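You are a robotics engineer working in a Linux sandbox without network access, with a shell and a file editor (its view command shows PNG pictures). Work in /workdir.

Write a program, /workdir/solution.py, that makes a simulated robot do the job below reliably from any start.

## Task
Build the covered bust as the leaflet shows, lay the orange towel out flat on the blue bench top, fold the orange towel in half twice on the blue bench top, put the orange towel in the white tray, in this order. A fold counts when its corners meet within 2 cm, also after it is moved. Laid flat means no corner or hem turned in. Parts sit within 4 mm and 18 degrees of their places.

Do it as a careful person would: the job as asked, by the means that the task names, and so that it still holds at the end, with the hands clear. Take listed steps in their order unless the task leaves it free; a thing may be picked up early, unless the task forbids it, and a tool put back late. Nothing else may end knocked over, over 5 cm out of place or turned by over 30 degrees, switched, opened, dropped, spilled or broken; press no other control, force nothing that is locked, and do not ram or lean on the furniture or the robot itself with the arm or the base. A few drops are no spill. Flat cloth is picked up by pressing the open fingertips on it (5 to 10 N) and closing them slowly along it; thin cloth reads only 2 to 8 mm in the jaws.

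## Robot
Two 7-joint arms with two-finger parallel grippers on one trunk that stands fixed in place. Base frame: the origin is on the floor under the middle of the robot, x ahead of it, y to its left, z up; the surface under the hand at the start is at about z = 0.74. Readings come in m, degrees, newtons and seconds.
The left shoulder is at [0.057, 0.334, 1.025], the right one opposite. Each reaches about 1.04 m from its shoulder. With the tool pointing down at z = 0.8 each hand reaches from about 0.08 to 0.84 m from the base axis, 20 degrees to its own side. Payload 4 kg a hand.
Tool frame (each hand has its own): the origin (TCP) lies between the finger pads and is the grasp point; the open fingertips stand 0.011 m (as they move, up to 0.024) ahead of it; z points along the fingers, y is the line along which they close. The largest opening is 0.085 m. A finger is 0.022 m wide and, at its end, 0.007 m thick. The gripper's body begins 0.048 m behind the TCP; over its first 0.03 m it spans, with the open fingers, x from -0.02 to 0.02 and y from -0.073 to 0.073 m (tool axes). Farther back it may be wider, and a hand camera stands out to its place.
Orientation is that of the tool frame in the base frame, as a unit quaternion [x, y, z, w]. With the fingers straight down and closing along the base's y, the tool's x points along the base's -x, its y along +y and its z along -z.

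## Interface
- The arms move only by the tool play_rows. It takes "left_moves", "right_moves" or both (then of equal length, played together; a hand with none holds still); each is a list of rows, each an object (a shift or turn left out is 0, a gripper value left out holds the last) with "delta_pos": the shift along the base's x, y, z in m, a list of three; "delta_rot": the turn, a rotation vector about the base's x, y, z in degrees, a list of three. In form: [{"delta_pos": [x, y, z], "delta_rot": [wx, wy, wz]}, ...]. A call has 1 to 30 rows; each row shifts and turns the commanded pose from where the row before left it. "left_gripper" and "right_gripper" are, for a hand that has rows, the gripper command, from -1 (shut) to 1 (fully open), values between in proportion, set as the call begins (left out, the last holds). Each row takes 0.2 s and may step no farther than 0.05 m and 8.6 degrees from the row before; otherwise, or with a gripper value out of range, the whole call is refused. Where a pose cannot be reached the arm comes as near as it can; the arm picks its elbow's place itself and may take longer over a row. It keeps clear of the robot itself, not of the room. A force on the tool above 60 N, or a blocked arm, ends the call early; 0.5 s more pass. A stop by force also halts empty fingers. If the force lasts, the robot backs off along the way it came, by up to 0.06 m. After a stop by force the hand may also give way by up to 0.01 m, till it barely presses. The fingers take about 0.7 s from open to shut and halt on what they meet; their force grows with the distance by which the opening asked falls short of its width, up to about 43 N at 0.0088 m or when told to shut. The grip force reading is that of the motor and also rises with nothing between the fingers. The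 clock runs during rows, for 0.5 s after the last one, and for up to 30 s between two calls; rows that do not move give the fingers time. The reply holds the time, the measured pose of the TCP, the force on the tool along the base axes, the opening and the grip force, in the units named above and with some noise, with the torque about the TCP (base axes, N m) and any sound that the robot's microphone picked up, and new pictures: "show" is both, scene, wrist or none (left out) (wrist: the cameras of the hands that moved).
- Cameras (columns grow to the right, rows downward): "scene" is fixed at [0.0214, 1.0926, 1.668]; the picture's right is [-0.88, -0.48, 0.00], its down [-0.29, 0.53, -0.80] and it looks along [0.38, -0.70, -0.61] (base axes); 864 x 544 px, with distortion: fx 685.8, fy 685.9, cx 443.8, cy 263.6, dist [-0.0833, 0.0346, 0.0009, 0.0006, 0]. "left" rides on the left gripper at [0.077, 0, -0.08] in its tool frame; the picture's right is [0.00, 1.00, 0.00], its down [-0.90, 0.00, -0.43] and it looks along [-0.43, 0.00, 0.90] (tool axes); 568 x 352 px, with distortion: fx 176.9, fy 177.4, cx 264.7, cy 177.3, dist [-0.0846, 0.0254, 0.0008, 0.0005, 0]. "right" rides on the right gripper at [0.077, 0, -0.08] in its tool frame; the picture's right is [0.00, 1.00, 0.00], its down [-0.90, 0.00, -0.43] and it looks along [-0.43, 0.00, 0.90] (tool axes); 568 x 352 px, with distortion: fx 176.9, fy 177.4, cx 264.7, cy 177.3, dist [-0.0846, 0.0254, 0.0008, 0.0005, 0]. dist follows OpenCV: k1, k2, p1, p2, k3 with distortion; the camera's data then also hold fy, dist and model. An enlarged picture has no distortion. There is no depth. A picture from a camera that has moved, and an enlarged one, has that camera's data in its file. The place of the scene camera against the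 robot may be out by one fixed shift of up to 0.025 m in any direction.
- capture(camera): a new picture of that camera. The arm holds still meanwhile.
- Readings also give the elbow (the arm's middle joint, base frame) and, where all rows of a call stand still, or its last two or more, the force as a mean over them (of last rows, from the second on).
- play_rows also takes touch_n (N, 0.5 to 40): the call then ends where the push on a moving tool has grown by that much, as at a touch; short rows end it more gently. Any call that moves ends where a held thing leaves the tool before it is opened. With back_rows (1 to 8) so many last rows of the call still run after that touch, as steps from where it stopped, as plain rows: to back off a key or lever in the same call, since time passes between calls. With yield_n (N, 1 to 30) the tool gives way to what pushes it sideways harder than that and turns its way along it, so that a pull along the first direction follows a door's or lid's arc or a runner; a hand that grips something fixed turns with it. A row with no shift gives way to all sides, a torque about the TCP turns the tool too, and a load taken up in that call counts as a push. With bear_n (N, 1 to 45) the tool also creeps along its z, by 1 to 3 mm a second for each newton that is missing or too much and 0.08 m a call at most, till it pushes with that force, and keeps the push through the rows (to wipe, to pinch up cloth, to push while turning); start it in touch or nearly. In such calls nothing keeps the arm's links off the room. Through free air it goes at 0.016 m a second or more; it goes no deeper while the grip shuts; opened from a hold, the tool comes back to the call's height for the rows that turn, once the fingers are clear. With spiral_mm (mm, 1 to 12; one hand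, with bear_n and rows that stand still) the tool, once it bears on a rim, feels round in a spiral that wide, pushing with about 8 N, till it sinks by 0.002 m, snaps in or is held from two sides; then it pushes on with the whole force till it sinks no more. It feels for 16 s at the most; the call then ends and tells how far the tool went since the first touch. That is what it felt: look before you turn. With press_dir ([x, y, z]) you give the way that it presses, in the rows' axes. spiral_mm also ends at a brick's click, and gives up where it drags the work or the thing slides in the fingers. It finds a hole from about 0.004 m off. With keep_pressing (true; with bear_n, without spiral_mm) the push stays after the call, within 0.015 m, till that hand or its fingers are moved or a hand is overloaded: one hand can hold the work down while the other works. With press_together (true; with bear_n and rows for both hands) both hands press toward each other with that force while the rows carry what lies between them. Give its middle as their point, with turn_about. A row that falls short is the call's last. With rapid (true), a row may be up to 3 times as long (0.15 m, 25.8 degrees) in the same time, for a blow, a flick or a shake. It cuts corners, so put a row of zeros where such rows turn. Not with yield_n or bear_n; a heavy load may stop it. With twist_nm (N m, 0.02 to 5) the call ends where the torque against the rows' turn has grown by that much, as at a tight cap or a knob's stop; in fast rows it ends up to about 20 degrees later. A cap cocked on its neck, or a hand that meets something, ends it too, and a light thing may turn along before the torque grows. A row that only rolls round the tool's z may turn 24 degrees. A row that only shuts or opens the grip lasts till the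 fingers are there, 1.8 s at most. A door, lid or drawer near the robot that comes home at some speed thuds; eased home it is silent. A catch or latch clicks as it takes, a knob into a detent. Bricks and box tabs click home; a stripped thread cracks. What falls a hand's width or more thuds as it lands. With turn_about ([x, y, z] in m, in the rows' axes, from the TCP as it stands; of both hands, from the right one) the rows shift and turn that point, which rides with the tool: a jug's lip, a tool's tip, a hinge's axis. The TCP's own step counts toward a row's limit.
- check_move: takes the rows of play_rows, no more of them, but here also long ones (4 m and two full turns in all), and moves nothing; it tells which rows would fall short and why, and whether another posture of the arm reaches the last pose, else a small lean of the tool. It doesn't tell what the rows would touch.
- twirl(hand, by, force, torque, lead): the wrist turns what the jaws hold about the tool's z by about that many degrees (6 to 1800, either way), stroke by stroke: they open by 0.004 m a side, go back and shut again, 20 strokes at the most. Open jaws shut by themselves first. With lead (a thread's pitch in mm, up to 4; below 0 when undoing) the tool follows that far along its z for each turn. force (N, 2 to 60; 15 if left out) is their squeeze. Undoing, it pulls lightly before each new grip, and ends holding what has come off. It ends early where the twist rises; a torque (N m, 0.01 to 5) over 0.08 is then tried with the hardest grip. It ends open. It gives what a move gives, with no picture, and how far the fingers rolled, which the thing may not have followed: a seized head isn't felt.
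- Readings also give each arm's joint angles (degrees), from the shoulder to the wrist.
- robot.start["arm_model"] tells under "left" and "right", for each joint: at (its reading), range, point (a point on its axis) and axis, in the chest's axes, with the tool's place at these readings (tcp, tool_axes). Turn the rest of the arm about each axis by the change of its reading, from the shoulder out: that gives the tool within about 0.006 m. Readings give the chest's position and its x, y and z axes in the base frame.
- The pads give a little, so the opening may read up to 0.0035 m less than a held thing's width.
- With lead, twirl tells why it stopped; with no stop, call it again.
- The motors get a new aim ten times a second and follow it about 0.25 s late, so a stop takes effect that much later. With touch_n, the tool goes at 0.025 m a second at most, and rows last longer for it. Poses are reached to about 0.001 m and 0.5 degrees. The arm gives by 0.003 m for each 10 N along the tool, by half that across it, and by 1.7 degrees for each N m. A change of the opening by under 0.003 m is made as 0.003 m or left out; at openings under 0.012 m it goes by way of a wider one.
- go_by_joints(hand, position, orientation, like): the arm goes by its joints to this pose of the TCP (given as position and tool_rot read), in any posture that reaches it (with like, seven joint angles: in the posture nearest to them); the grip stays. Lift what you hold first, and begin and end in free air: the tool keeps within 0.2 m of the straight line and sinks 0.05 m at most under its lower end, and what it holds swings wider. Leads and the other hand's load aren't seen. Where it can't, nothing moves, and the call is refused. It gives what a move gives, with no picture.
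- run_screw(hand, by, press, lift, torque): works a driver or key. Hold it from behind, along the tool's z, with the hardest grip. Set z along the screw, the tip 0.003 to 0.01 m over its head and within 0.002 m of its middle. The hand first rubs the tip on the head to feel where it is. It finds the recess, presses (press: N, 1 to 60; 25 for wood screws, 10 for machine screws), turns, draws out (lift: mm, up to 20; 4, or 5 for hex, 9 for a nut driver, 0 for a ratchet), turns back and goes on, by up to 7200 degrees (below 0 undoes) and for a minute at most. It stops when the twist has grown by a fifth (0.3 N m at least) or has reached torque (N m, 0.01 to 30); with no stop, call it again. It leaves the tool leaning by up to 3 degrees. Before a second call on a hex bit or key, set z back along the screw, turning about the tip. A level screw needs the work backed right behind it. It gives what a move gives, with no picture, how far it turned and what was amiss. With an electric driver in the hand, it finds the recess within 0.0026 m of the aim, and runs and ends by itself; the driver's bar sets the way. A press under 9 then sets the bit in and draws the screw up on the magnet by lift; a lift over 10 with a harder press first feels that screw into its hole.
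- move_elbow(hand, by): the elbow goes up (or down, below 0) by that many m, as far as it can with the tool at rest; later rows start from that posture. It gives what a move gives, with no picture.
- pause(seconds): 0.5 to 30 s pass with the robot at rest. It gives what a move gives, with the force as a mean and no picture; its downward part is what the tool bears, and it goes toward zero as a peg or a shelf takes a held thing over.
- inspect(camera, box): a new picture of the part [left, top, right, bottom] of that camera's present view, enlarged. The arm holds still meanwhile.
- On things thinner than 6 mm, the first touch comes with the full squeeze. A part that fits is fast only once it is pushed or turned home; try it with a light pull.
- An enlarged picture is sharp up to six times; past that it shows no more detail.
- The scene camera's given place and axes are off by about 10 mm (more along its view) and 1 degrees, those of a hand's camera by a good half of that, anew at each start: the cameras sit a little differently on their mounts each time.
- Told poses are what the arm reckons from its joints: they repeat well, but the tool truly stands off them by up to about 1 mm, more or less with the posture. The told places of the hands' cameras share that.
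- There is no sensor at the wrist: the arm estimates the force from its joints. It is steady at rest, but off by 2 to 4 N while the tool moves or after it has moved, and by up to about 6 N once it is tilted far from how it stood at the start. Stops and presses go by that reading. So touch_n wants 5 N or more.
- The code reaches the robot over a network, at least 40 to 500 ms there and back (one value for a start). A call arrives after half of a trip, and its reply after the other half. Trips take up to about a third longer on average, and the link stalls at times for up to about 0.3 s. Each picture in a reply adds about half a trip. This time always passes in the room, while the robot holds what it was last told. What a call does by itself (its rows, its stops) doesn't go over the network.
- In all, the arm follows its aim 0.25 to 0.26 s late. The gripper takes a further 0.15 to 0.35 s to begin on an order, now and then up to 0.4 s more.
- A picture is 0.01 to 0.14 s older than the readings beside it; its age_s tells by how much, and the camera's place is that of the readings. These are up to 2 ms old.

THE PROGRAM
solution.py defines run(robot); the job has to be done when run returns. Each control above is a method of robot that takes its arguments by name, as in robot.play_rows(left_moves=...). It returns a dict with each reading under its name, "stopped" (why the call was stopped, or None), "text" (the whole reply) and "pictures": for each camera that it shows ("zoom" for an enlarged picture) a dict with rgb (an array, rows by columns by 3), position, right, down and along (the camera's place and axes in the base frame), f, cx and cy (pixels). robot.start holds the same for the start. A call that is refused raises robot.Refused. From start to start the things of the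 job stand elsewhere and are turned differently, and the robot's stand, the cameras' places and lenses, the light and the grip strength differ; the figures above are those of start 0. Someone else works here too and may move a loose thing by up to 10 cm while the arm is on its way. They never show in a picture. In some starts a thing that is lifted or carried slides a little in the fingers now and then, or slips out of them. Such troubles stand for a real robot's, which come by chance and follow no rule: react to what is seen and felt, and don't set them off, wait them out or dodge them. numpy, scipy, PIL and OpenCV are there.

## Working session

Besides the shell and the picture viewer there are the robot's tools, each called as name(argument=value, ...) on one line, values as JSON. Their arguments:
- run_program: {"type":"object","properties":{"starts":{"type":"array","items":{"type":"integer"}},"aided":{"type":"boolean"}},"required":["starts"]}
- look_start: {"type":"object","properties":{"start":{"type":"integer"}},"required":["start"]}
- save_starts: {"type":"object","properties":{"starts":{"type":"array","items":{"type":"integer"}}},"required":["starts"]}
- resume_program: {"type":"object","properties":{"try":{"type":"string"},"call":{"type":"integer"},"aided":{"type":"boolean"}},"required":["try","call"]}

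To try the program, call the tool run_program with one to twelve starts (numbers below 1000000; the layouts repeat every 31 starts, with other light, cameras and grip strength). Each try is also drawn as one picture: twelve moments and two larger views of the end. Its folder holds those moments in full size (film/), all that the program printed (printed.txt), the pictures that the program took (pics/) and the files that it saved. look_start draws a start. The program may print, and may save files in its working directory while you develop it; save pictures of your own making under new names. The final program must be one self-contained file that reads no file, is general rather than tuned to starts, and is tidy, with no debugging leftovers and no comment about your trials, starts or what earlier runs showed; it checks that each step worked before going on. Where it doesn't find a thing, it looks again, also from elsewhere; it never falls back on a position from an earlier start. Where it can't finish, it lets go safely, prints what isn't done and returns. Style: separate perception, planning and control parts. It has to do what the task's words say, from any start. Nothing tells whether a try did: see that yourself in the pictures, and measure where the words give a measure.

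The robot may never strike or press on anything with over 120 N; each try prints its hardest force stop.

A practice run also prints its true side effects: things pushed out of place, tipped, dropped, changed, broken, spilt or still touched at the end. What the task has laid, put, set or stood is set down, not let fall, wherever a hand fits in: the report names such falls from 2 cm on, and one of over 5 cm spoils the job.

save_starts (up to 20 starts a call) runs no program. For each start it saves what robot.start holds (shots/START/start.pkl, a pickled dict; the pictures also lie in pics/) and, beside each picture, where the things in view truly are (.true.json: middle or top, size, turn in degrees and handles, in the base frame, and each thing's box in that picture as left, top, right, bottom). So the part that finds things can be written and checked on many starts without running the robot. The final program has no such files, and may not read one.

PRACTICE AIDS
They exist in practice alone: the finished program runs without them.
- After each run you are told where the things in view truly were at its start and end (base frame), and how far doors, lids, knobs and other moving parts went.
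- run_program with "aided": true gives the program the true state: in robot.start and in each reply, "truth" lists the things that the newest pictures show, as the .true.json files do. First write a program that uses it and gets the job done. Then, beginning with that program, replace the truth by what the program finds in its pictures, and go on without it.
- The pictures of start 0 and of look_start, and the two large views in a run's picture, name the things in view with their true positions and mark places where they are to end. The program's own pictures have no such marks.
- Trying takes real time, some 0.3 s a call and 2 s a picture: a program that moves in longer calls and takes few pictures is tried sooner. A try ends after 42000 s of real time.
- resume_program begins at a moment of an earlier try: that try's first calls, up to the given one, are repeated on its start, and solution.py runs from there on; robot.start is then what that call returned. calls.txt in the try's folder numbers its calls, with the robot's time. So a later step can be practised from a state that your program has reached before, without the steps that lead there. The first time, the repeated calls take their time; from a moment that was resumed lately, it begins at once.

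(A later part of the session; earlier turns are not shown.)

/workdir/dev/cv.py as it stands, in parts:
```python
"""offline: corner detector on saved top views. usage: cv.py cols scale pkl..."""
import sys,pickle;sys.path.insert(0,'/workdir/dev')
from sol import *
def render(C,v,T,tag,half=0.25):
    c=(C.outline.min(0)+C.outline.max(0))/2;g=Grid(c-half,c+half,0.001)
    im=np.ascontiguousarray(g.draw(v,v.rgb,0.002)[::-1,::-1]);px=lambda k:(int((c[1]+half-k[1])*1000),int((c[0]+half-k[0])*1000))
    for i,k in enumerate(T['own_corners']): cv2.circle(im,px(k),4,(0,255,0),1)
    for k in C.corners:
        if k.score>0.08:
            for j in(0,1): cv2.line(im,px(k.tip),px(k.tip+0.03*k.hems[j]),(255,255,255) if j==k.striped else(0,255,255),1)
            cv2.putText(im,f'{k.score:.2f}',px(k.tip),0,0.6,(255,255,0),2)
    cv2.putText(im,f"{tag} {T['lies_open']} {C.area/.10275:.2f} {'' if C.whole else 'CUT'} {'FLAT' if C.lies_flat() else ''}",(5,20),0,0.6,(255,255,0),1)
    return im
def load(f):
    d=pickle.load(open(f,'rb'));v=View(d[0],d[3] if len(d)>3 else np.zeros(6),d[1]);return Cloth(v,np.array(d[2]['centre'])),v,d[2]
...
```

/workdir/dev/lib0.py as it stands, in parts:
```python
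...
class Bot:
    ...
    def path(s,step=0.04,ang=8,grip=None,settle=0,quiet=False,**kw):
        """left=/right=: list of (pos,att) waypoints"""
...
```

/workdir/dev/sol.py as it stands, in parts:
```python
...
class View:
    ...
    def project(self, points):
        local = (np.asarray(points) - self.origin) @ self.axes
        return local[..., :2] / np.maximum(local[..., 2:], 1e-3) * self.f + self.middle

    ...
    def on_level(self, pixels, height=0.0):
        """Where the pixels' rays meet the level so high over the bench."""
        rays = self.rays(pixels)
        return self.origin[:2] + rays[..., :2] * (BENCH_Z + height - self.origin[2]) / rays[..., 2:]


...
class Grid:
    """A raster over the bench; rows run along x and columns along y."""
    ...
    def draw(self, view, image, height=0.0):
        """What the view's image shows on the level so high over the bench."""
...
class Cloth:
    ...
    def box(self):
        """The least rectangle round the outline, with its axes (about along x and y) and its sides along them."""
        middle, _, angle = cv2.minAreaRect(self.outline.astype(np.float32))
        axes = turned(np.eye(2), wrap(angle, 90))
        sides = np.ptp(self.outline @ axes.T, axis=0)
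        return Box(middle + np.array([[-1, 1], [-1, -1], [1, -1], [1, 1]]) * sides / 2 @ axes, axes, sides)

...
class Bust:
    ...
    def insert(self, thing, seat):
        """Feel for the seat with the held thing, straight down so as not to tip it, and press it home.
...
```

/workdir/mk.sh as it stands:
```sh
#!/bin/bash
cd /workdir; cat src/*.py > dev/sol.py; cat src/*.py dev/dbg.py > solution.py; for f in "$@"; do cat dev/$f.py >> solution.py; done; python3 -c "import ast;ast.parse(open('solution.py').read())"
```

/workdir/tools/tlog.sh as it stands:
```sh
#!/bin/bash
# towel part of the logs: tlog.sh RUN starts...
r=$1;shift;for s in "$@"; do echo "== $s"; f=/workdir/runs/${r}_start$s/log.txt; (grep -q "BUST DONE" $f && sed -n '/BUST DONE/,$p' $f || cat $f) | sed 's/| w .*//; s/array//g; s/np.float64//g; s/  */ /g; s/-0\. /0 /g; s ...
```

```bash
cd /workdir && grep -l "LOST" runs/*/log.txt | while read f; do echo "== $f"; grep -B4 -A2 "LOST" $f | grep -v "bare\|carried" | sed 's/| w \([0-9.]*\).*/w\1/' | cut -c1-150 | head -8; done | head -90; ls runs | wc -l
```

```text
== runs/014_start1/log.txt
#99 t95 refit head true-est [1.6 0.5] z 0 yaw 0.4 tilt 0 w61.2
#102 t98 gripped head true-est [1.7 0.7] z 0 yaw -0.3 tilt 0 w40.1
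  STOP 99.8 stopped in row 5 (left hand): the held thing left the tool
#104 t100 LOST w0.0
#107 t104 nose 88.6211230344196 w59.8
#107 t104 located stand true-est [0.3 2.6] z 0 yaw 1.4 tilt 0 w59.8
== runs/014_start3/log.txt
#86 t89 refit neck true-est [ 1.4 -0.1] z 0 yaw -0.3 tilt 0 w58.0
#89 t92 gripped neck true-est [ 0.9 -0.5] z 0 yaw 0.9 tilt 0 w37.2
  STOP 94.2 stopped in row 6 (left hand): the held thing left the tool
#91 t94 LOST w0.0
#94 t98 nose None w58.8
#94 t98 located stand true-est [0.7 0.3] z 0 yaw 1.2 tilt 0 w58.8
== runs/016_start14/log.txt
#131 t174 gripped w27.6
  STOP 175.7 stopped in row 7 (left hand): the held thing left the tool
#132 t176 travel short (array([0.7, 0.2, 1.1]), array([29. , 10.5,  5.8])) (array([0.8, 0.3, 1.1]), array([29.9, 19.1,  6.1])) [-1.3, 50.1, -12.2, 26.
#132 t176 LOST w0.0
#135 t181 sight stand true-est [-1.9  0.6] z 0 yaw 90.0 tilt 0 w85.1
#135 t181 nose None w85.1
== runs/016_start3/log.txt
#68 t65 gripped w46.1
  STOP 68.5 stopped in row 17 (left hand): the held thing left the tool
#69 t68 travel short (array([0.7, 0.2, 0.8]), array([268.8,   0.5,  24. ])) (array([0.6, 0.2, 0.9]), array([264.6,   2. ,  24.1])) [44.1, 54.6, 51.7, 
#69 t68 LOST w35.2
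#72 t72 sight stand true-est [ 0.5 -0.4] z 0 yaw 90.0 tilt 0 w85.2
#72 t72 nose 88.69393216301815 w85.2
== runs/016_start8/log.txt
#67 t74 gripped w46.0
  STOP 75.7 stopped in row 7 (left hand): the held thing left the tool
#68 t76 travel short (array([0.7, 0.3, 0.8]), array([268.7,   0. ,   0. ])) (array([0.5, 0.3, 0.9]), array([204.6,  -0.2,  -0.2])) [21.7, 37.0, 32.2, 
#68 t76 LOST w26.5
#71 t79 sight stand true-est [ 0.8 -0.6] z 0 yaw 90.0 tilt 0 w85.3
#71 t79 nose 88.93965923835151 w85.3
== runs/018_start19/log.txt
  STOP 181.3 stopped in row 5 (left hand): the force on the tool changed by as much as was asked
#121 t181 probe [ 1.8 -5.5] [-0.8 -1.9 16.8] w46.0
  STOP 184.7 stopped in row 5 (left hand): the force on the tool changed by as much as was asked
#123 t185 probe [-2.  -5.5] [-4.9 -5.7 21.4] w30.5
#123 t185 LOST w30.5
#126 t189 sight stand true-est [-0.7 -0.4] z 0 yaw 90.0 tilt 0 w85.3
#126 t189 nose 89.21739597052888 w85.3
== runs/018_start6/log.txt
#168 t262 gripped w37.3
  STOP 263.5 stopped in row 6 (left hand): the held thing left the tool
#169 t264 travel short (array([0.7, 0.3, 0.9]), array([89.2,  0. ,  0. ])) (array([0.5, 0.5, 0.9]), array([222.6,   0.1,  -0.1])) [-13.9, 34.4, 0.7, 9
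#169 t264 LOST w0.0
#172 t268 sight stand true-est [0.2 1.6] z 0 yaw 90.0 tilt 0 w85.1
#172 t268 nose 88.94174949590418 w85.1
== runs/022_start0/log.txt
#126 t187 gripped w27.7
  STOP 189.3 stopped in row 9 (left hand): the held thing left the tool
#127 t189 travel short (array([0.7, 0.3, 1.1]), array([44.,  0.,  0.])) (array([0.7, 0.5, 1.1]), array([44.9,  1.7,  0.4])) [-19.5, 50.3, -34.6, 24.9,
#127 t189 LOST w0.0
#130 t194 sight stand true-est [ 0.5 -0.3] z 0 yaw 90.0 tilt 0 w85.1
#130 t194 nose None w85.1
== runs/023_start7/log.txt
#75 t101 gripped w46.1
  STOP 105.3 stopped in row 18 (left hand): the held thing left the tool
#76 t105 travel short (array([0.6, 0.3, 0.8]), array([89.,  0.,  0.])) (array([0.6, 0.3, 0.8]), array([88.9, -0.1, -0.1])) [16.3, 47.0, 27.4, 81.1, -2
#76 t105 LOST w35.3
#79 t109 sight stand true-est [0.5 2.7] z 0 yaw 90.0 tilt 0 w85.1
#79 t109 nose 89.57290786754885 w85.1
--
#195 t334 gripped w27.5
100
```

run_program(starts=[1,2,4,5,6,9,10,12], aided=true)

```text
start 1: the program ran to its end; ended at 477 s after 263 calls; force stops 0; side effects: none; picture: runs/042_start1/film.png
truly, at the start (base frame, m): walnut plinth middle [0.424, 0.153, 0.761], turned -116.0 degrees; grey bust neck middle [0.521, 0.388, 0.772], turned -122.0 degrees; grey bust head middle [0.532, 0.096, 0.773], turned 123.0 degrees; clear dust cover middle [0.708, 0.323, 0.825], turned -138.0 degrees; orange towel middle [0.571, -0.214, 0.759], its own corners [[0.532, -0.182, 0.741], [0.63, -0.111, 0.754], [0.62, -0.21, 0.769], [0.516, -0.348, 0.741]], 30% lying open; blue bench top top [0.72, -0.15, 0.74], turned -90.0 degrees; white tray top [0.56, -0.52, 0.744], turned -90.0 degrees; bust stand middle [0.665, 0.14, 0.757], turned -90.0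 degrees; white tray middle [0.56, -0.52, 0.755], turned -90.0 degrees; leaflet middle [0.876, -0.218, 0.873], turned -78.0 degrees
truly, at the end (base frame, m): walnut plinth middle [0.665, 0.118, 0.781], turned -90.0 degrees; grey bust neck middle [0.665, 0.122, 0.814], turned -92.0 degrees; grey bust head middle [0.666, 0.148, 0.863], turned -90.0 degrees; clear dust cover middle [0.666, 0.139, 0.839], turned -139.0 degrees; orange towel middle [0.504, -0.189, 0.745], its own corners [[0.417, -0.123, 0.742], [0.393, -0.186, 0.741], [0.398, -0.139, 0.742], [0.413, -0.119, 0.745]], 29% lying open; blue bench top top [0.72, -0.15, 0.74], turned -90.0 degrees; white tray top [0.56, -0.52, 0.744], turned -90.0 degrees; white tray middle [0.56, -0.52, 0.755], turned -90.0 degrees

start 2: the program ran to its end; ended at 556 s after 265 calls; force stops 0; side effects: none; picture: runs/042_start2/film.png
truly, at the start (base frame, m): walnut plinth middle [0.529, 0.041, 0.761], turned 63.0 degrees; grey bust neck middle [0.482, -0.082, 0.772], turned -139.0 degrees; grey bust head middle [0.544, 0.184, 0.773], turned 48.0 degrees; clear dust cover middle [0.771, 0.335, 0.825], turned -172.0 degrees; orange towel middle [0.677, -0.173, 0.76], its own corners [[0.634, -0.127, 0.743], [0.724, -0.065, 0.76], [0.81, -0.209, 0.753], [0.608, -0.3, 0.741]], 32% lying open; blue bench top top [0.77, -0.15, 0.74], turned -90.0 degrees; white tray top [0.61, -0.52, 0.744], turned -90.0 degrees; bust stand middle [0.715, 0.14, 0.757], turned -90.0 degrees; white tray middle [0.61, -0.52, 0.755], turned -90.0 degrees
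truly, at the end (base frame, m): walnut plinth middle [0.716, 0.118, 0.781], turned 87.0 degrees; grey bust neck middle [0.716, 0.124, 0.814], turned -94.0 degrees; grey bust head middle [0.717, 0.15, 0.863], turned -92.0 degrees; clear dust cover middle [0.716, 0.14, 0.839], turned -173.0 degrees; orange towel middle [0.612, -0.528, 0.747], its own corners [[0.676, -0.436, 0.749], [0.675, -0.437, 0.752], [0.676, -0.442, 0.745], [0.671, -0.438, 0.745]], 26% lying open; blue bench top top [0.77, -0.15, 0.74], turned -90.0 degrees; white tray top [0.61, -0.526, 0.744], turned -89.0 degrees

start 4: the program ran to its end; ended at 629 s after 297 calls; force stops 0; side effects: none; picture: runs/042_start4/film.png
truly, at the start (base frame, m): walnut plinth middle [0.52, 0.414, 0.761], turned 36.0 degrees; grey bust neck middle [0.529, 0.272, 0.772], turned 62.0 degrees; grey bust head middle [0.59, 0.171, 0.773], turned 95.0 degrees; clear dust cover middle [0.729, 0.473, 0.825], turned -143.0 degrees; orange towel middle [0.665, -0.067, 0.759], its own corners [[0.633, -0.01, 0.741], [0.769, -0.003, 0.756], [0.706, -0.095, 0.756], [0.555, -0.161, 0.741]], 31% lying open; blue bench top top [0.77, -0.05, 0.74], turned -90.0 degrees; white tray top [0.61, -0.42, 0.744], turned -90.0 degrees; bust stand middle [0.715, 0.24, 0.757], turned -90.0 degrees; white tray middle [0.61, -0.42, 0.755], turned -90.0 degrees
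truly, at the end (base frame, m): walnut plinth middle [0.716, 0.218, 0.781], turned -2.0 degrees; grey bust neck middle [0.716, 0.224, 0.814], turned -92.0 degrees; grey bust head middle [0.716, 0.25, 0.863], turned -91.0 degrees; clear dust cover middle [0.714, 0.241, 0.839], turned -143.0 degrees; orange towel middle [0.621, -0.425, 0.748], its own corners [[0.693, -0.347, 0.745], [0.687, -0.342, 0.747], [0.693, -0.342, 0.748], [0.696, -0.34, 0.75]], 26% lying open; blue bench top top [0.77, -0.05, 0.74], turned -90.0 degrees; white tray top [0.61, -0.424, 0.744], turned -89.0 degrees; white tray middle [0.61, -0.424, 0.755], turned -89.0 degrees

start 5: the program ran to its end; ended at 1126 s after 604 calls; force stops 0; side effects: none; picture: runs/042_start5/film.png
truly, at the start (base frame, m): walnut plinth middle [0.495, 0.329, 0.761], turned -165.0 degrees; grey bust neck middle [0.598, 0.328, 0.772], turned -34.0 degrees; grey bust head middle [0.536, 0.19, 0.773], turned 81.0 degrees; clear dust cover middle [0.644, 0.464, 0.825], turned -102.0 degrees; orange towel middle [0.654, -0.065, 0.758], its own corners [[0.619, -0.019, 0.741], [0.747, 0.034, 0.756], [0.72, -0.073, 0.77], [0.588, -0.175, 0.741]], 32% lying open; blue bench top top [0.77, -0.05, 0.74], turned -90.0 degrees; white tray top [0.61, -0.42, 0.744], turned -90.0 degrees; bust stand middle [0.715, 0.24, 0.757], turned -90.0 degrees; white tray middle [0.61, -0.42, 0.755], turned -90.0 degrees; leaflet middle [0.903, -0.102, 0.873], turned -82.0 degrees
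truly, at the end (base frame, m): walnut plinth middle [0.715, 0.217, 0.781], turned -90.0 degrees; grey bust neck middle [0.715, 0.222, 0.814], turned -93.0 degrees; grey bust head middle [0.715, 0.248, 0.863], turned -90.0 degrees; clear dust cover middle [0.717, 0.24, 0.839], turned -104.0 degrees; orange towel middle [0.572, -0.066, 0.742], its own corners [[0.689, 0.12, 0.758], [0.435, 0.12, 0.748], [0.437, -0.257, 0.742], [0.688, -0.245, 0.762]], 98% lying open; blue bench top top [0.77, -0.05, 0.74], turned -90.0 degrees; white tray top [0.61, -0.426, 0.744], turned -89.0 degrees; white tray middle [0.61, -0.426, 0.755], turned -89.0 degrees

start 6: the program crashed; ended at 279 s after 222 calls; force stops 0; side effects: none; picture: runs/042_start6/film.png
truly, at the start (base frame, m): walnut plinth middle [0.42, 0.542, 0.761], turned -26.0 degrees; grey bust neck middle [0.59, 0.495, 0.772], turned 21.0 degrees; grey bust head middle [0.543, 0.291, 0.773], turned -93.0 degrees; clear dust cover middle [0.74, 0.471, 0.825], turned 166.0 degrees; orange towel middle [0.669, -0.003, 0.76], its own corners [[0.632, 0.027, 0.741], [0.718, 0.101, 0.759], [0.723, -0.003, 0.758], [0.605, -0.134, 0.741]], 30% lying open; blue bench top top [0.72, 0.0, 0.74], turned -90.0 degrees; white tray top [0.56, -0.37, 0.744], turned -90.0 degrees; bust stand middle [0.665, 0.29, 0.757], turned -90.0 degrees; white tray middle [0.56, -0.37, 0.755], turned -90.0 degrees
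truly, at the end (base frame, m): walnut plinth middle [0.665, 0.267, 0.781], turned 0.0 degrees; grey bust neck middle [0.665, 0.272, 0.814], turned -91.0 degrees; grey bust head middle [0.665, 0.298, 0.863], turned -92.0 degrees; clear dust cover middle [0.884, 0.434, 0.805], turned 75.0 degrees; orange towel middle [0.669, -0.003, 0.76], its own corners [[0.632, 0.027, 0.741], [0.718, 0.101, 0.759], [0.723, -0.003, 0.758], [0.605, -0.134, 0.741]], 30% lying open; blue bench top top [0.72, 0.0, 0.74], turned -90.0 degrees; white tray top [0.56, -0.37, 0.744], turned -90.0 degrees; white tray middle [0.56, -0.37, 0.755], turned -90.0 degrees; bust stand middle [0.665, 0.29, 0.757], turned -90.0 degrees
Traceback (most recent call last):
  File "solution.py", line 1968, in run
    S,A,P=setup(robot);A.go_home();T=Towel(P)
          ~~~~~^^^^^^^
  File "solution.py", line 1963, in setup
    if bust: Bust(P).build()
             ~~~~~~~~~~~~~^^
  File "solution.py", line 1450, in build
    self.add(self.order[len(built)], goal)
    ~~~~~~~~^^^^^^^^^^^^^^^^^^^^^^^^^^^^^^
  File "solution.py", line 1523, in add
    self.locate(thing)
    ~~~~~~~~~~~^^^^^^^
  File "solution.py", line 1483, in locate
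    raise Trouble(f"the {thing.name} was not found upright")
<run_path>.Trouble: the cover was not found upright

start 9: the program ran to its end; ended at 675 s after 371 calls; force stops 0; side effects: none; picture: runs/042_start9/film.png
truly, at the start (base frame, m): walnut plinth middle [0.552, 0.253, 0.761], turned -163.0 degrees; grey bust neck middle [0.596, 0.389, 0.772], turned 78.0 degrees; grey bust head middle [0.575, 0.111, 0.773], turned -65.0 degrees; clear dust cover middle [0.735, 0.426, 0.825], turned -176.0 degrees; orange towel middle [0.629, -0.119, 0.758], its own corners [[0.608, -0.066, 0.741], [0.75, -0.051, 0.751], [0.694, -0.164, 0.759], [0.528, -0.199, 0.741]], 33% lying open; blue bench top top [0.77, -0.05, 0.74], turned -90.0 degrees; white tray top [0.61, -0.42, 0.744], turned -90.0 degrees; bust stand middle [0.715, 0.24, 0.757], turned -90.0 degrees; white tray middle [0.61, -0.42, 0.755], turned -90.0 degrees
truly, at the end (base frame, m): walnut plinth middle [0.716, 0.217, 0.781], turned 179.0 degrees; grey bust neck middle [0.716, 0.223, 0.814], turned -93.0 degrees; grey bust head middle [0.717, 0.249, 0.863], turned -91.0 degrees; clear dust cover middle [0.715, 0.239, 0.839], turned -177.0 degrees; orange towel middle [0.571, -0.096, 0.742], its own corners [[0.715, -0.266, 0.743], [0.443, -0.286, 0.746], [0.431, 0.086, 0.75], [0.7, 0.094, 0.752]], 99% lying open; blue bench top top [0.77, -0.05, 0.74], turned -90.0 degrees; white tray top [0.61, -0.422, 0.744], turned -90.0 degrees; white tray middle [0.61, -0.422, 0.755], turned -90.0 degrees

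start 10: the program ran to its end; ended at 616 s after 338 calls; force stops 0; side effects: none; picture: runs/042_start10/film.png
truly, at the start (base frame, m): walnut plinth middle [0.436, 0.472, 0.761], turned -32.0 degrees; grey bust neck middle [0.614, 0.114, 0.772], turned -28.0 degrees; grey bust head middle [0.477, 0.072, 0.773], turned 123.0 degrees; clear dust cover middle [0.721, 0.448, 0.825], turned 96.0 degrees; orange towel middle [0.652, -0.021, 0.756], its own corners [[0.615, 0.015, 0.741], [0.714, 0.072, 0.753], [0.715, -0.016, 0.748], [0.584, -0.163, 0.741]], 33% lying open; white tray top [0.56, -0.37, 0.744], turned -90.0 degrees; bust stand middle [0.665, 0.29, 0.757], turned -90.0 degrees; white tray middle [0.56, -0.37, 0.755], turned -90.0 degrees
truly, at the end (base frame, m): walnut plinth middle [0.665, 0.269, 0.781], turned -1.0 degrees; grey bust neck middle [0.665, 0.274, 0.814], turned -91.0 degrees; grey bust head middle [0.665, 0.3, 0.863], turned -91.0 degrees; clear dust cover middle [0.665, 0.29, 0.839], turned 91.0 degrees; orange towel middle [0.504, -0.042, 0.745], its own corners [[0.421, 0.038, 0.741], [0.387, -0.031, 0.747], [0.389, -0.025, 0.745], [0.422, 0.023, 0.741]], 30% lying open; blue bench top top [0.72, 0.0, 0.74], turned -90.0 degrees; white tray top [0.56, -0.37, 0.744], turned -90.0 degrees; white tray middle [0.56, -0.37, 0.755], turned -90.0 degrees; bust stand middle [0.665, 0.29, 0.757], turned -90.0 degrees

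start 12: the program ran to its end; ended at 576 s after 267 calls; force stops 0; side effects: none; picture: runs/042_start12/film.png
truly, at the start (base frame, m): walnut plinth middle [0.419, 0.492, 0.761], turned -64.0 degrees; grey bust neck middle [0.528, 0.168, 0.772], turned 89.0 degrees; grey bust head middle [0.481, 0.315, 0.773], turned -29.0 degrees; clear dust cover middle [0.592, 0.48, 0.825], turned -163.0 degrees; orange towel middle [0.557, -0.023, 0.758], its own corners [[0.512, 0.022, 0.741], [0.629, 0.066, 0.753], [0.609, -0.052, 0.789], [0.476, -0.15, 0.741]], 32% lying open; blue bench top top [0.67, 0.0, 0.74], turned -90.0 degrees; white tray top [0.51, -0.37, 0.744], turned -90.0 degrees; bust stand middle [0.615, 0.29, 0.757], turned -90.0 degrees
truly, at the end (base frame, m): walnut plinth middle [0.615, 0.269, 0.781], turned -91.0 degrees; grey bust neck middle [0.616, 0.274, 0.814], turned -94.0 degrees; grey bust head middle [0.618, 0.299, 0.863], turned -97.0 degrees; clear dust cover middle [0.615, 0.289, 0.839], turned -164.0 degrees; orange towel middle [0.517, -0.366, 0.748], its own corners [[0.58, -0.274, 0.758], [0.578, -0.275, 0.749], [0.579, -0.274, 0.747], [0.584, -0.283, 0.745]], 27% lying open; blue bench top top [0.67, 0.0, 0.74], turned -90.0 degrees; white tray top [0.51, -0.37, 0.744], turned -90.0 degrees; white tray middle [0.51, -0.37, 0.755], turned -90.0 degrees; bust stand middle [0.615, 0.29, 0.757], turned -90.0 degrees
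```

```bash
cd /workdir && W=135 tools/tlog.sh 042 1 2 4 10 12 | grep -v "pairs\|stretched\|STOP"
```

```text
== 1
#132 BUST DONE
#137 t199 VIEW1 open 0.3 top 60 area 0.29 misfit 46 sides [146.8 219.9 164.7 186.6]
#147 t212 pinched [('right', ([-205.5, 0 , 0. ]), 2.4)] 
#151 t228 trailed right True 0.0024 
#155 t235 VIEW2 open 0.6 top 30 area 0.60 misfit 63 sides [120.1 438.6 303.6 272.6]
#164 t248 pinched [('left', ([132.7, 0 , 0. ]), 2.4), ('right', ([-224., -0., 0.]), 10.9)] 
#170 t264 laid inward [-1. 0.] outward (1, 0) True 
#174 t272 VIEW3 open 0.83 top 22 area 0.79 misfit 17 sides [271.3 316.2 262.6 290.6]
#184 t288 pinched [('left', ([-4.8, 0. , 0 ]), 2.4), ('right', ([-2.6, 0. , 0 ]), 2.4)] 
#190 t306 laid inward [-0.4 -0.9] outward (0, 1) True 
#195 t317 VIEW4 open 0.94 top 15 area 0.94 misfit 10 sides [265.2 351.2 274.3 358.4]
#202 t329 dragged from side 3 [([ -4.5, -51.5])] 
#204 t333 VIEW5 open 0.99 top 10 area 0.99 misfit 8 sides [270.4 374.6 271. 373.6]
#213 t347 pinched [('left', ([85.3, 0. , 0. ]), 2.7), ('right', ([-94.7, 0 , 0 ]), 2.4)] 
#219 t362 laid inward [-1. 0.] outward (1, 0) True 
#223 t370 VIEW6 open 1.0 top 17 area 0.99 misfit 5 sides [264.1 374.1 274.7 374.8]
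#229 t382 dragged from side 2 [([-34.9, 4.5]), ([-35. , -3.5])] 
#231 t386 VIEW7 open 1.0 top 9 area 1.01 misfit 4 sides [273.3 375.1 275.3 374.6]
#231 t386 FLAT 
#239 t406 pinched [('left', ([88.4, 0. , 0. ]), 4.1), ('right', ([-91.6, 0. , 0. ]), 2.4)] 
#245 t425 VIEW8 open 0.52 top 11 PAIRS 7 area 0.50 misfit 6 sides [137.4 376.2 135.4 373.6]
#245 t425 FOLD1 True 
#253 t444 pinched [('left', ([179. , 32. , -0.6]), 4.1), ('right', ([-181., 0., 0.]), 3.1)] 
#260 t468 VIEW9 open 0.29 top 24 SPREAD 70 area 0.28 misfit 17 sides [202.4 165.4 188.6 132.5]
#260 t468 FOLD2 False 
the towel could not be folded neatly and put in the tray
== 2
#145 BUST DONE
#150 t268 VIEW1 open 0.32 top 60 area 0.32 misfit inf sides [120.1 246.2 268.7 446.1]
#160 t284 pinched [('right', ([-222.1, 0 , 0. ]), 2.9)] 
#164 t301 trailed right True 0.0023 
#168 t308 VIEW2 open 0.62 top 36 area 0.62 misfit 77 sides [145.7 408.6 302.5 360.3]
#178 t328 pinched [('left', ([253.6, -11.3, -38.4]), 2.9), ('right', ([-141. , -24.9, -20.2]), 3.2)] 
#186 t349 laid inward [-1. 0.1] outward (0, 1) True 
#191 t360 VIEW3 open 0.97 top 15 area 0.97 misfit 14 sides [269.5 362.7 276.6 370.5]
#198 t375 dragged from side 3 [([ 1.7, -42.4])] 
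#200 t380 VIEW4 open 0.99 top 11 area 0.99 misfit 9 sides [269.9 371.2 274.2 374.2]
#206 t393 dragged from side 2 [([-35.2, 2.1]), ([-34.7, -5.9])] 
#208 t398 VIEW5 open 1.0 top 11 area 1.00 misfit 10 sides [275.1 375.8 275.2 368.6]
#214 t412 dragged from side 0 [([24.8, 5.2]), ([25.2, -2.8])] 
#216 t416 VIEW6 open 1.0 top 7 area 1.01 misfit 5 sides [274.6 373.6 276. 375.4]
#216 t416 FLAT 
#224 t439 pinched [('left', ([93.3, 0. , 0. ]), 4.3), ('right', ([-86.7, 0. , 0. ]), 2.9)] 
#230 t459 VIEW7 open 0.51 top 10 PAIRS 5 area 0.51 misfit 4 sides [138.1 373.5 137.3 375.4]
#230 t459 FOLD1 True 
#238 t482 pinched [('left', ([179.1, 32. , -0.5]), 4.3), ('right', ([-180.9, 0. , 0. ]), 5.2)] 
#245 t508 VIEW8 open 0.27 top 15 SPREAD 11 area 0.25 misfit 3 sides [188.5 138.3 187.8 135.8]
#245 t508 FOLD2 True 
#247 t512 tray [ 610. -527.5 0. ] [0.61, -0.526, 0.755] 
#249 t515 VIEW9 open 0.27 top 15 SPREAD 11 area 0.25 misfit 3 sides [188.2 138.6 186.3 136. ]
#256 t529 regrasp 0.004 
#262 t546 VIEW10 open 0.26 top 19 SPREAD 9 area 0.28 misfit 5 sides [145.8 194. 145.4 194. ]
#262 t546 STOW True True 
DONE
== 4
#134 BUST DONE
#139 t244 VIEW1 open 0.31 top 60 area 0.30 misfit 29 sides [124.4 234. 164.9 210.2]
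#149 t264 pinched [('left', ([268.1, 0 , 0 ]), 6.3), ('right', ([-284.6, 2. , 7.7]), 2.4)] 
#154 t280 laid inward [ 1. -0.] outward (1, 0) True 
#159 t291 VIEW2 open 0.52 top 30 area 0.52 misfit 41 sides [192.3 279.2 310. 168.6]
#168 t309 pinched [('left', ([225., -0., -0.]), 2.8), ('right', ([-124.7, 0 , 0 ]), 2.4)] 
#175 t329 laid inward [ 1. -0.] outward (0, 1) True 
#179 t338 VIEW3 open 0.97 top 16 area 0.97 misfit 15 sides [260.7 366.2 277.5 368.3]
#186 t352 dragged from side 3 [([ 2.1, -50.5])] 
#188 t357 VIEW4 open 0.98 top 16 area 0.99 misfit 16 sides [261.5 382.5 277.5 373. ]
#194 t370 dragged from side 2 [([-51.1, 1.9]), ([-50.8, -6. ])] 
#196 t374 VIEW5 open 1.0 top 9 area 1.02 misfit 10 sides [277.1 384.2 275.7 371.4]
#202 t388 dragged from side 0 [([34.8, 5.2]), ([35.1, -2.8])] 
#204 t393 VIEW6 open 1.0 top 6 area 1.02 misfit 11 sides [273.8 381.8 275.8 374.4]
#213 t410 pinched [('left', ([91.6, 0 , 0. ]), 2.8), ('right', ([-268.4, 0 , 0. ]), 2.4)] 
#218 t426 laid inward [1. 0.] outward (1, 0) True 
#222 t435 VIEW7 open 0.89 top 26 area 0.90 misfit 11 sides [282.1 378.7 218.9 357.2]
#228 t449 dragged from side 2 [([-70.1, -0.1]), ([-69.6, -8.1])] 
#230 t453 VIEW8 open 0.94 top 27 area 0.94 misfit 19 sides [292.9 378.3 225.4 374.7]
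#237 t469 dragged from side 1 [([-7.6, 73.6])] 
#239 t473 VIEW9 open 1.0 top 16 area 1.01 misfit 9 sides [275. 377.4 268.9 374.9]
#246 t488 dragged from side 3 [([ 3.6, -38.8])] 
#248 t492 VIEW10 open 0.99 top 16 area 1.00 misfit 6 sides [274.2 377. 270.5 375.5]
#248 t492 FLAT 
#256 t513 pinched [('left', ([96., 0., 0.]), 2.8), ('right', ([-84., 0., 0.]), 3.2)] 
#262 t534 VIEW11 open 0.53 top 15 PAIRS 15 area 0.51 misfit 4 sides [137.8 375.8 136.3 376.2]
#262 t534 FOLD1 True 
#270 t556 pinched [('left', ([179.4, 32. , -0.3]), 5.3), ('right', ([-180.6, 0. , 0. ]), 3.2)] 
#277 t581 VIEW12 open 0.26 top 17 SPREAD 12 area 0.26 misfit 3 sides [189. 138.3 189.1 136.5]
#277 t581 FOLD2 True 
#279 t584 tray [ 610. -425. 0.] [0.61, -0.424, 0.755] 
#281 t588 VIEW13 open 0.26 top 17 SPREAD 12 area 0.26 misfit 3 sides [189. 139. 189.1 136. ]
#288 t602 regrasp 0.0035 
#294 t618 VIEW14 open 0.26 top 21 SPREAD 10 area 0.28 misfit 6 sides [148.2 198.3 144.6 193. ]
#294 t618 STOW True True 
DONE
== 10
#225 BUST DONE
#230 t352 VIEW1 open 0.33 top 48 area 0.32 misfit 44 sides [182.2 145.8 201.9 250.5]
#240 t370 pinched [('left', ([273.8, 0. , 0 ]), 3.6), ('right', ([-252.8, -2.4, 7.6]), 2.3)] 
#246 t386 laid inward [ 1. -0.] outward (1, 0) True 
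#251 t397 VIEW2 open 0.45 top 32 area 0.45 misfit 46 sides [306.3 196.4 208.5 189.2]
#262 t414 pinched [('left', ([-18.1, 0. , 0 ]), 2.6), ('right', ([-12.4, 0. , 0 ]), 7.9)] 
#268 t431 laid inward [0.3 1. ] outward (0, 1) False 
#268 t431 give up [0.0023, 0.004] 
#273 t452 trailed left True 0.0023 
#277 t461 VIEW3 open 0.51 top 34 area 0.51 misfit 21 sides [106.7 367.7 237.3 361.7]
#286 t476 pinched [('left', ([277.2, 0. , 0 ]), 2.3), ('right', ([-75., 0., -0.]), 2.6)] 
#293 t494 laid inward [-1. -0.] outward (1, 0) True 
#298 t505 VIEW4 open 0.94 top 18 area 0.94 misfit 23 sides [257.4 375.1 260.7 363.2]
#304 t517 dragged from side 2 [([-49.9, 3.4]), ([-49.8, -4.6])] 
#306 t521 VIEW5 open 1.0 top 18 area 1.01 misfit 4 sides [274.9 376.2 275. 372.1]
#306 t521 FLAT 
#314 t544 pinched [('left', ([91.1, 0. , 0. ]), 2.3), ('right', ([-88.9, 0. , 0. ]), 2.6)] 
#320 t563 VIEW6 open 0.51 top 10 PAIRS 7 area 0.50 misfit 5 sides [136.8 377.9 137. 372.6]
#320 t563 FOLD1 True 
#328 t583 pinched [('left', ([179.4, 32. , -0.3]), 2.6), ('right', ([-180.6, 0. , 0. ]), 4.0)] 
#335 t607 VIEW7 open 0.3 top 27 SPREAD 77 area 0.29 misfit 31 sides [182.9 168.7 219.5 129.9]
#335 t607 FOLD2 False 
the towel could not be folded neatly and put in the tray
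== 12
#142 BUST DONE
#147 t268 VIEW1 open 0.32 top 55 area 0.32 misfit 27 sides [109.1 250.5 187.7 219.4]
#163 t292 pinched [('left', ([172.4, 7.9, -1.1]), 2.5), ('right', ([ 3.3, 16. , 0.9]), 2.5)] 
#169 t311 laid inward [-1. 0.1] outward (0, 1) False 
#169 t311 give up [0.0036, 0.0029] 
#173 t331 trailed left True 0.0029 
#177 t339 VIEW2 open 0.51 top 31 area 0.51 misfit 29 sides [121.4 388. 191.9 329.9]
#186 t356 pinched [('left', ([248.2, 0 , 0 ]), 2.9), ('right', ([-111.3, 0 , 0 ]), 2.9)] 
#191 t372 laid inward [-1. 0.] outward (1, 0) True 
#196 t384 VIEW3 open 0.75 top 20 area 0.76 misfit 25 sides [320.6 373. 253.3 216.9]
#205 t403 pinched [('left', ([100.5, 0 , 0. ]), 2.9), ('right', ([-266.9, 0 , 0. ]), 2.9)] 
#214 t427 laid inward [ 1. -0.] outward (1, 0) True 
#218 t436 VIEW4 open 0.98 top 17 area 1.01 misfit 4 sides [276. 374.5 276. 376.2]
#218 t436 FLAT 
#226 t459 pinched [('left', ([90., 0., 0.]), 2.9), ('right', ([-90., 0., 0.]), 2.9)] 
#232 t479 VIEW5 open 0.51 top 19 PAIRS 24 area 0.51 misfit 6 sides [135.6 378.2 139.8 375.3]
#232 t479 FOLD1 True 
#240 t499 pinched [('left', ([179.7, 32. , -0.2]), 4.4), ('right', ([-180.3, 0. , 0. ]), 3.2)] 
#247 t525 VIEW6 open 0.26 top 29 SPREAD 18 area 0.26 misfit 10 sides [197.1 141.2 189.1 138. ]
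#247 t525 FOLD2 True 
#249 t529 tray [ 512.5 -367.5 0. ] [0.51, -0.37, 0.755] 
#251 t532 VIEW7 open 0.26 top 29 SPREAD 18 area 0.26 misfit 8 sides [196.2 139.8 188.8 138. ]
#258 t547 regrasp 0.004 
#264 t564 VIEW8 open 0.27 top 20 SPREAD 16 area 0.29 misfit 6 sides [145.9 197.8 147.2 201.3]
#264 t564 STOW True True 
DONE
```

```bash
cd /workdir && W=150 tools/tlog.sh 042 5 9 | grep -v "pairs\|stretched\|STOP\|pinched" | sed 's/^#[0-9]* t[0-9]* //; s/ \{2,\}/ /g; s/sides //; s/misfit/m/' | paste -sd'|' | sed 's/|VIEW/\nV/g; s/==/\n==/g' | cut -c1-170; python3 dev/cv.py 5 0.62 runs/042_start9/top*.pkl
```

```text
== 5|#392 BUST DONE
V1 open 0.32 top 63 area 0.32 m 46 [180.1 210.3 160.8 192.3]|trailed right True 0.0031 
V2 open 0.46 top 37 area 0.46 m 66 [165.6 407.7 236. 270. ]|laid inward [-1. 0.] outward (0, 1) True 
V3 open 0.97 top 16 area 0.97 m 34 [271.5 356.3 275. 379.9]|dragged from side 3 [([ -1.6, -59. ])] 
V4 open 0.98 top 13 area 0.99 m 29 [271.1 371.9 274.1 376.8]|dragged from side 2 [([-62.3, 5.3]), ([-62.5, -2.7])] 
V5 open 0.98 top 15 area 0.98 m 25 [282.7 377.9 256.7 373.7]|dragged from side 0 [([46. , 2.3]), ([45.7, -5.7])] 
V6 open 1.0 top 12 area 1.01 m 22 [272.3 374.3 278. 377.5]|give up [0.0, 0.0025] |trailed right True 0.0025 
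V7 open 0.4 top 30 area 0.39 m inf [210.3 469.8 20.5 550.2]|laid inward [1. 0.] outward (0, -1) True 
V8 open 0.6 top 19 area 0.59 m 45 [149.3 246.7 343.7 302.8]|trailed right True 0.0025 
V9 open 0.64 top 34 area 0.64 m 43 [187.1 376.1 197. 373.8]
V10 open 0.64 top 34 area 0.64 m 47 [185.3 371.9 206.4 373.5]|laid inward [-1. 0.] outward (1, 0) True 
V11 open 0.74 top 23 area 0.74 m 9 [261. 375.6 147.4 384.4]|laid inward [1. 0.] outward (1, 0) True 
V12 open 0.98 top 22 area 0.99 m 16 [268.2 372.7 277.7 374.7]|dragged from side 2 [([-35. , 4.2]), ([-35. , -3.8])] 
V13 open 0.97 top 22 area 0.99 m 16 [269.3 375.3 276. 373.7]|dragged from side 1 [([-0.5, 39. ])] 
V14 open 0.98 top 22 area 0.99 m 16 [268.1 376.3 274.9 375.9]|dragged from side 3 [([ 0.3, -39. ])] |the towel could not be laid out flat|
== 9|#132 BUST DONE
V1 open 0.33 top 59 area 0.33 m 24 [151.7 201.1 164. 232.5]|trailed right True 0.0022 
V2 open 0.56 top 36 area 0.56 m 44 [128. 390.3 246.4 292. ]|trailed right True 0.0037 
V3 open 0.39 top 41 area 0.40 m 40 [189.1 294.7 90.2 321.4]|trailed right True 0.0033 
V4 open 0.43 top 46 area 0.44 m 54 [177.9 282.8 149. 351.6]|laid inward [-1. 0.] outward (1, 0) True 
V5 open 0.49 top 43 area 0.49 m 19 [174.7 269.1 169.8 332.5]|laid inward [ 1. -0.] outward (1, 0) True 
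V6 open 0.76 top 25 area 0.77 m 14 [276. 313.6 273.6 265.7]|laid inward [-0.2 -1. ] outward (0, 1) True 
V7 open 0.97 top 18 area 0.97 m 14 [275.1 358.4 274. 370.5]|dragged from side 3 [([ -1.6, -39. ])] 
V8 open 0.99 top 18 area 0.99 m 17 [272.9 375.6 271.5 370.7]|dragged from side 2 [([-34.8, 5.5]), ([-35.1, -2.5])] 
V9 open 0.99 top 16 area 1.00 m 21 [279. 378.3 274.3 365.8]|dragged from side 0 [([44.5, 1.7]), ([44.1, -6.3])] 
V10 open 1.0 top 16 area 1.00 m 19 [276. 373.5 274.6 372.4]|laid inward [ 1. -0.] outward (1, 0) False |give up [0.0, 0.0022] |trailed right True 0.0022 
V11 open 0.45 top 39 area 0.45 m 55 [233.6 355.8 202.3 338. ]|laid inward [-1. 0.1] outward (0, 1) True 
V12 open 0.59 top 36 area 0.59 m 20 [179.3 385.5 173.1 315.1]|laid inward [-1. 0.] outward (1, 0) True 
V13 open 0.82 top 17 area 0.84 m 73 [241.6 336.4 265.7 372.7]|laid inward [1. 0.] outward (1, 0) True 
V14 open 0.97 top 23 area 0.98 m 8 [276.4 377.8 268.9 363.2]|dragged from side 2 [([-35.1, 3. ]), ([-34.9, -5. ])] |the towel could not be laid out flat
```

View /workdir/view/a.png

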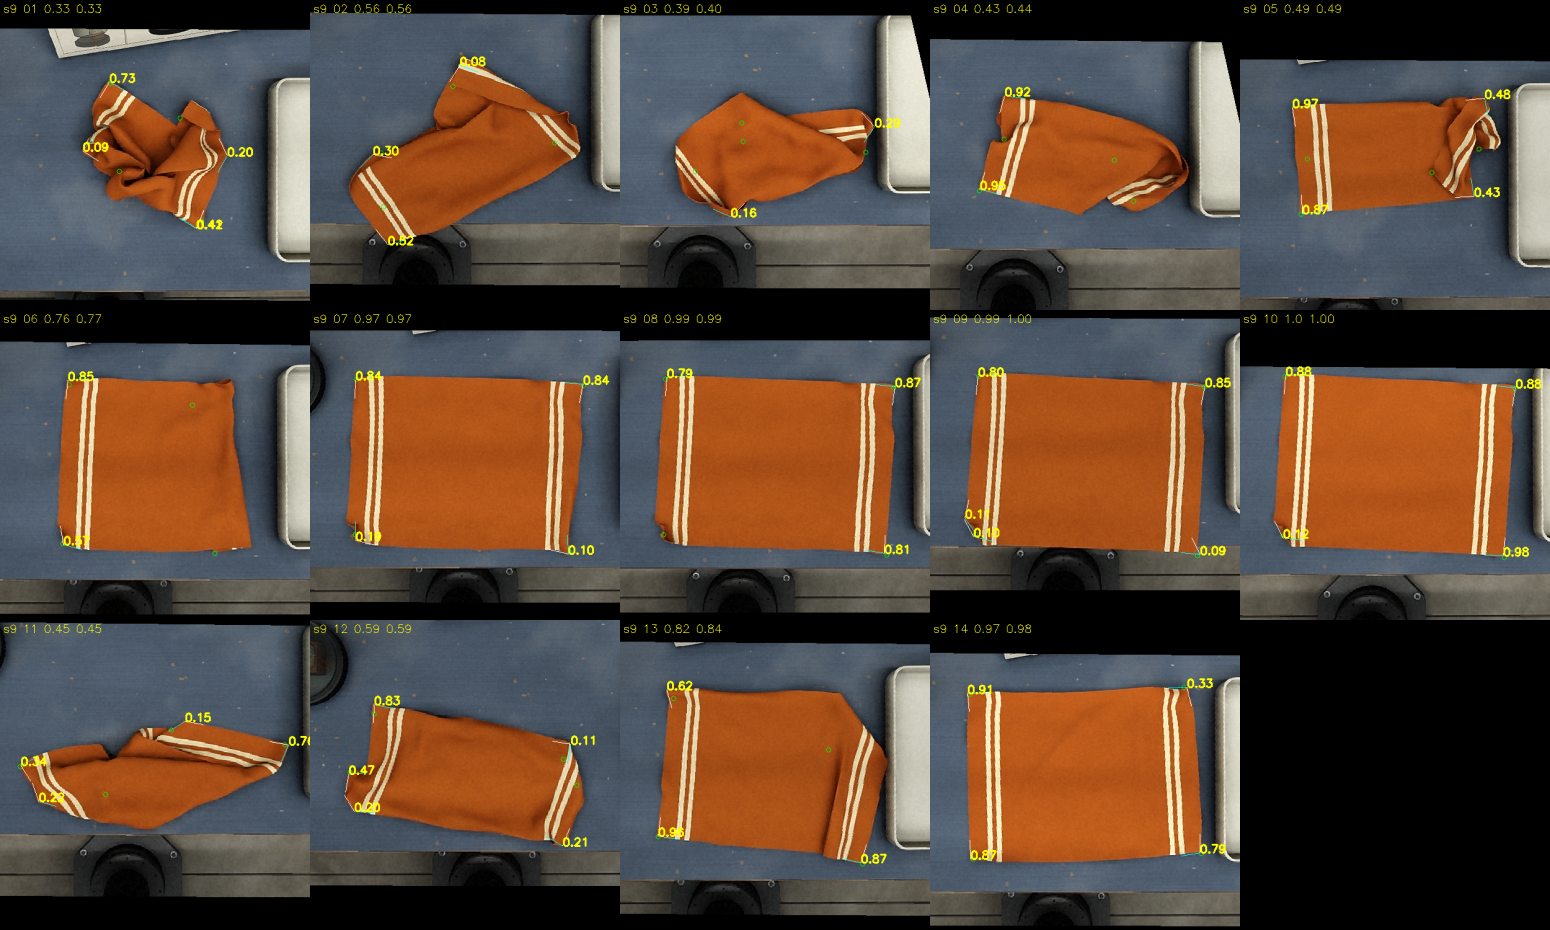

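```bash
cd /workdir && cat > dev/cz.py <<'EOF'
"""zoom on the 4 true corners: cz.py pkl..."""
import sys;sys.path.insert(0,'/workdir/dev')
from cv import *
rows=[]
for f in sys.argv[1:]:
    C,v,T=load(f);row=[];K=np.array(T['own_corners'])
    for b in C.box.corners:
        k=K[np.linalg.norm(K[:,:2]-b,axis=1).argmin()];c=b+0.015*np.sign(C.middle-b);g=Grid(c-0.035,c+0.035,0.00037)
        im=np.ascontiguousarray(g.draw(v,v.rgb,0.002)[::-1,::-1]);px=lambda p:(int((c[1]+.035-p[1])/.00037),int((c[0]+.035-p[0])/.00037))
        cv2.circle(im,px(v.on_level(v.project(k),0.002)),3,(0,255,0),1);cv2.circle(im,px(b),2,(255,255,255),1)
        cv2.putText(im,f"z{1000*(k[2]-.74):.0f} "+(f.split('/')[-2][9:]+'/'+f[-6:-4]+f" t{1000*(T['top_z']-.74):.0f}" if not row else ''),(3,14),0,0.5,(255,255,0),1);row.append(im[:188,:188])
    rows.append(np.hstack(row))
rows+=[rows[0]*0]*(len(rows)%2)
cv2.imwrite('/workdir/view/a.png',np.vstack([np.hstack(rows[i:i+2]) for i in range(0,len(rows),2)])[...,::-1])
EOF
R=runs/042_start; python3 dev/cz.py ${R}9/top08.pkl ${R}9/top10.pkl ${R}5/top06.pkl ${R}5/top12.pkl ${R}12/top04.pkl ${R}10/top05.pkl ${R}4/top10.pkl ${R}4/top06.pkl ${R}1/top05.pkl ${R}2/top06.pkl; KEEP=1 tools/tlog.sh 042 12 4 10 1| grep "PAIRS\|SPREAD\|open 0.98\|open 1.0" | cut -c1-130
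```

```text
#218 t436 VIEW4 [[368, -224, 10], [635, -219, 14], [637, 154, 8], [364, 143, 17]] open 0.98 top 17 area 1.01 misfit 4 sides [276. 
#232 t479 VIEW5 [[370, -220, 12], [370, -216, 1], [374, 161, 1], [371, 146, 19]] open 0.51 top 19 PAIRS 24 area 0.51 misfit 6 side
#247 t525 VIEW6 [[376, 49, 13], [368, 37, 6], [367, 38, 2], [382, 48, 1]] open 0.26 top 29 SPREAD 18 area 0.26 misfit 10 sides [19
#251 t532 VIEW7 [[376, 49, 13], [368, 37, 6], [367, 38, 2], [382, 48, 1]] open 0.26 top 29 SPREAD 18 area 0.26 misfit 8 sides [196
#264 t564 VIEW8 [[580, -274, 18], [578, -275, 9], [579, -274, 7], [584, -283, 5]] open 0.27 top 20 SPREAD 16 area 0.29 misfit 6 si
#188 t357 VIEW4 [[690, 67, 1], [463, 66, 1], [469, -304, 1], [746, -291, 6]] open 0.98 top 16 area 0.99 misfit 16 sides [261.5 382
#196 t374 VIEW5 [[685, 71, 1], [414, 69, 1], [419, -308, 1], [696, -295, 6]] open 1.0 top 9 area 1.02 misfit 10 sides [277.1 384.2
#204 t393 VIEW6 [[721, 75, 1], [446, 68, 1], [451, -305, 1], [729, -297, 6]] open 1.0 top 6 area 1.02 misfit 11 sides [273.8 381.8
#239 t473 VIEW9 [[409, 156, 13], [676, 174, 16], [714, -191, 1], [443, -219, 1]] open 1.0 top 16 area 1.01 misfit 9 sides [275. 37
#262 t534 VIEW11 [[470, 109, 15], [470, 105, 1], [472, -267, 1], [465, -266, 1]] open 0.53 top 15 PAIRS 15 area 0.51 misfit 4 side
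#277 t581 VIEW12 [[482, -16, 1], [475, -26, 3], [474, -18, 4], [473, -14, 5]] open 0.26 top 17 SPREAD 12 area 0.26 misfit 3 sides 
#281 t588 VIEW13 [[482, -16, 1], [475, -26, 3], [474, -18, 4], [473, -14, 5]] open 0.26 top 17 SPREAD 12 area 0.26 misfit 3 sides 
#294 t618 VIEW14 [[693, -347, 5], [687, -342, 7], [693, -342, 8], [696, -340, 10]] open 0.26 top 21 SPREAD 10 area 0.28 misfit 6 s
#306 t521 VIEW5 [[375, -229, 1], [649, -217, 1], [637, 149, 18], [368, 149, 1]] open 1.0 top 18 area 1.01 misfit 4 sides [274.9 37
#320 t563 VIEW6 [[416, -224, 3], [420, -219, 1], [425, 157, 1], [420, 154, 2]] open 0.51 top 10 PAIRS 7 area 0.50 misfit 5 sides [
#335 t607 VIEW7 [[421, 38, 1], [387, -31, 7], [389, -25, 5], [422, 23, 1]] open 0.3 top 27 SPREAD 77 area 0.29 misfit 31 sides [18
#223 t370 VIEW6 [[412, 12, 1], [674, 3, 1], [677, -369, 1], [406, -360, 4]] open 1.0 top 17 area 0.99 misfit 5 sides [264.1 374.1 
#231 t386 VIEW7 [[375, 9, 1], [648, -2, 1], [639, -377, 1], [367, -368, 4]] open 1.0 top 9 area 1.01 misfit 4 sides [273.3 375.1 2
#245 t425 VIEW8 [[416, 10, 3], [422, 7, 1], [416, -369, 1], [413, -366, 6]] open 0.52 top 11 PAIRS 7 area 0.50 misfit 6 sides [137
#260 t468 VIEW9 [[417, -123, 2], [393, -186, 1], [398, -139, 2], [413, -119, 5]] open 0.29 top 24 SPREAD 70 area 0.28 misfit 17 si
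```

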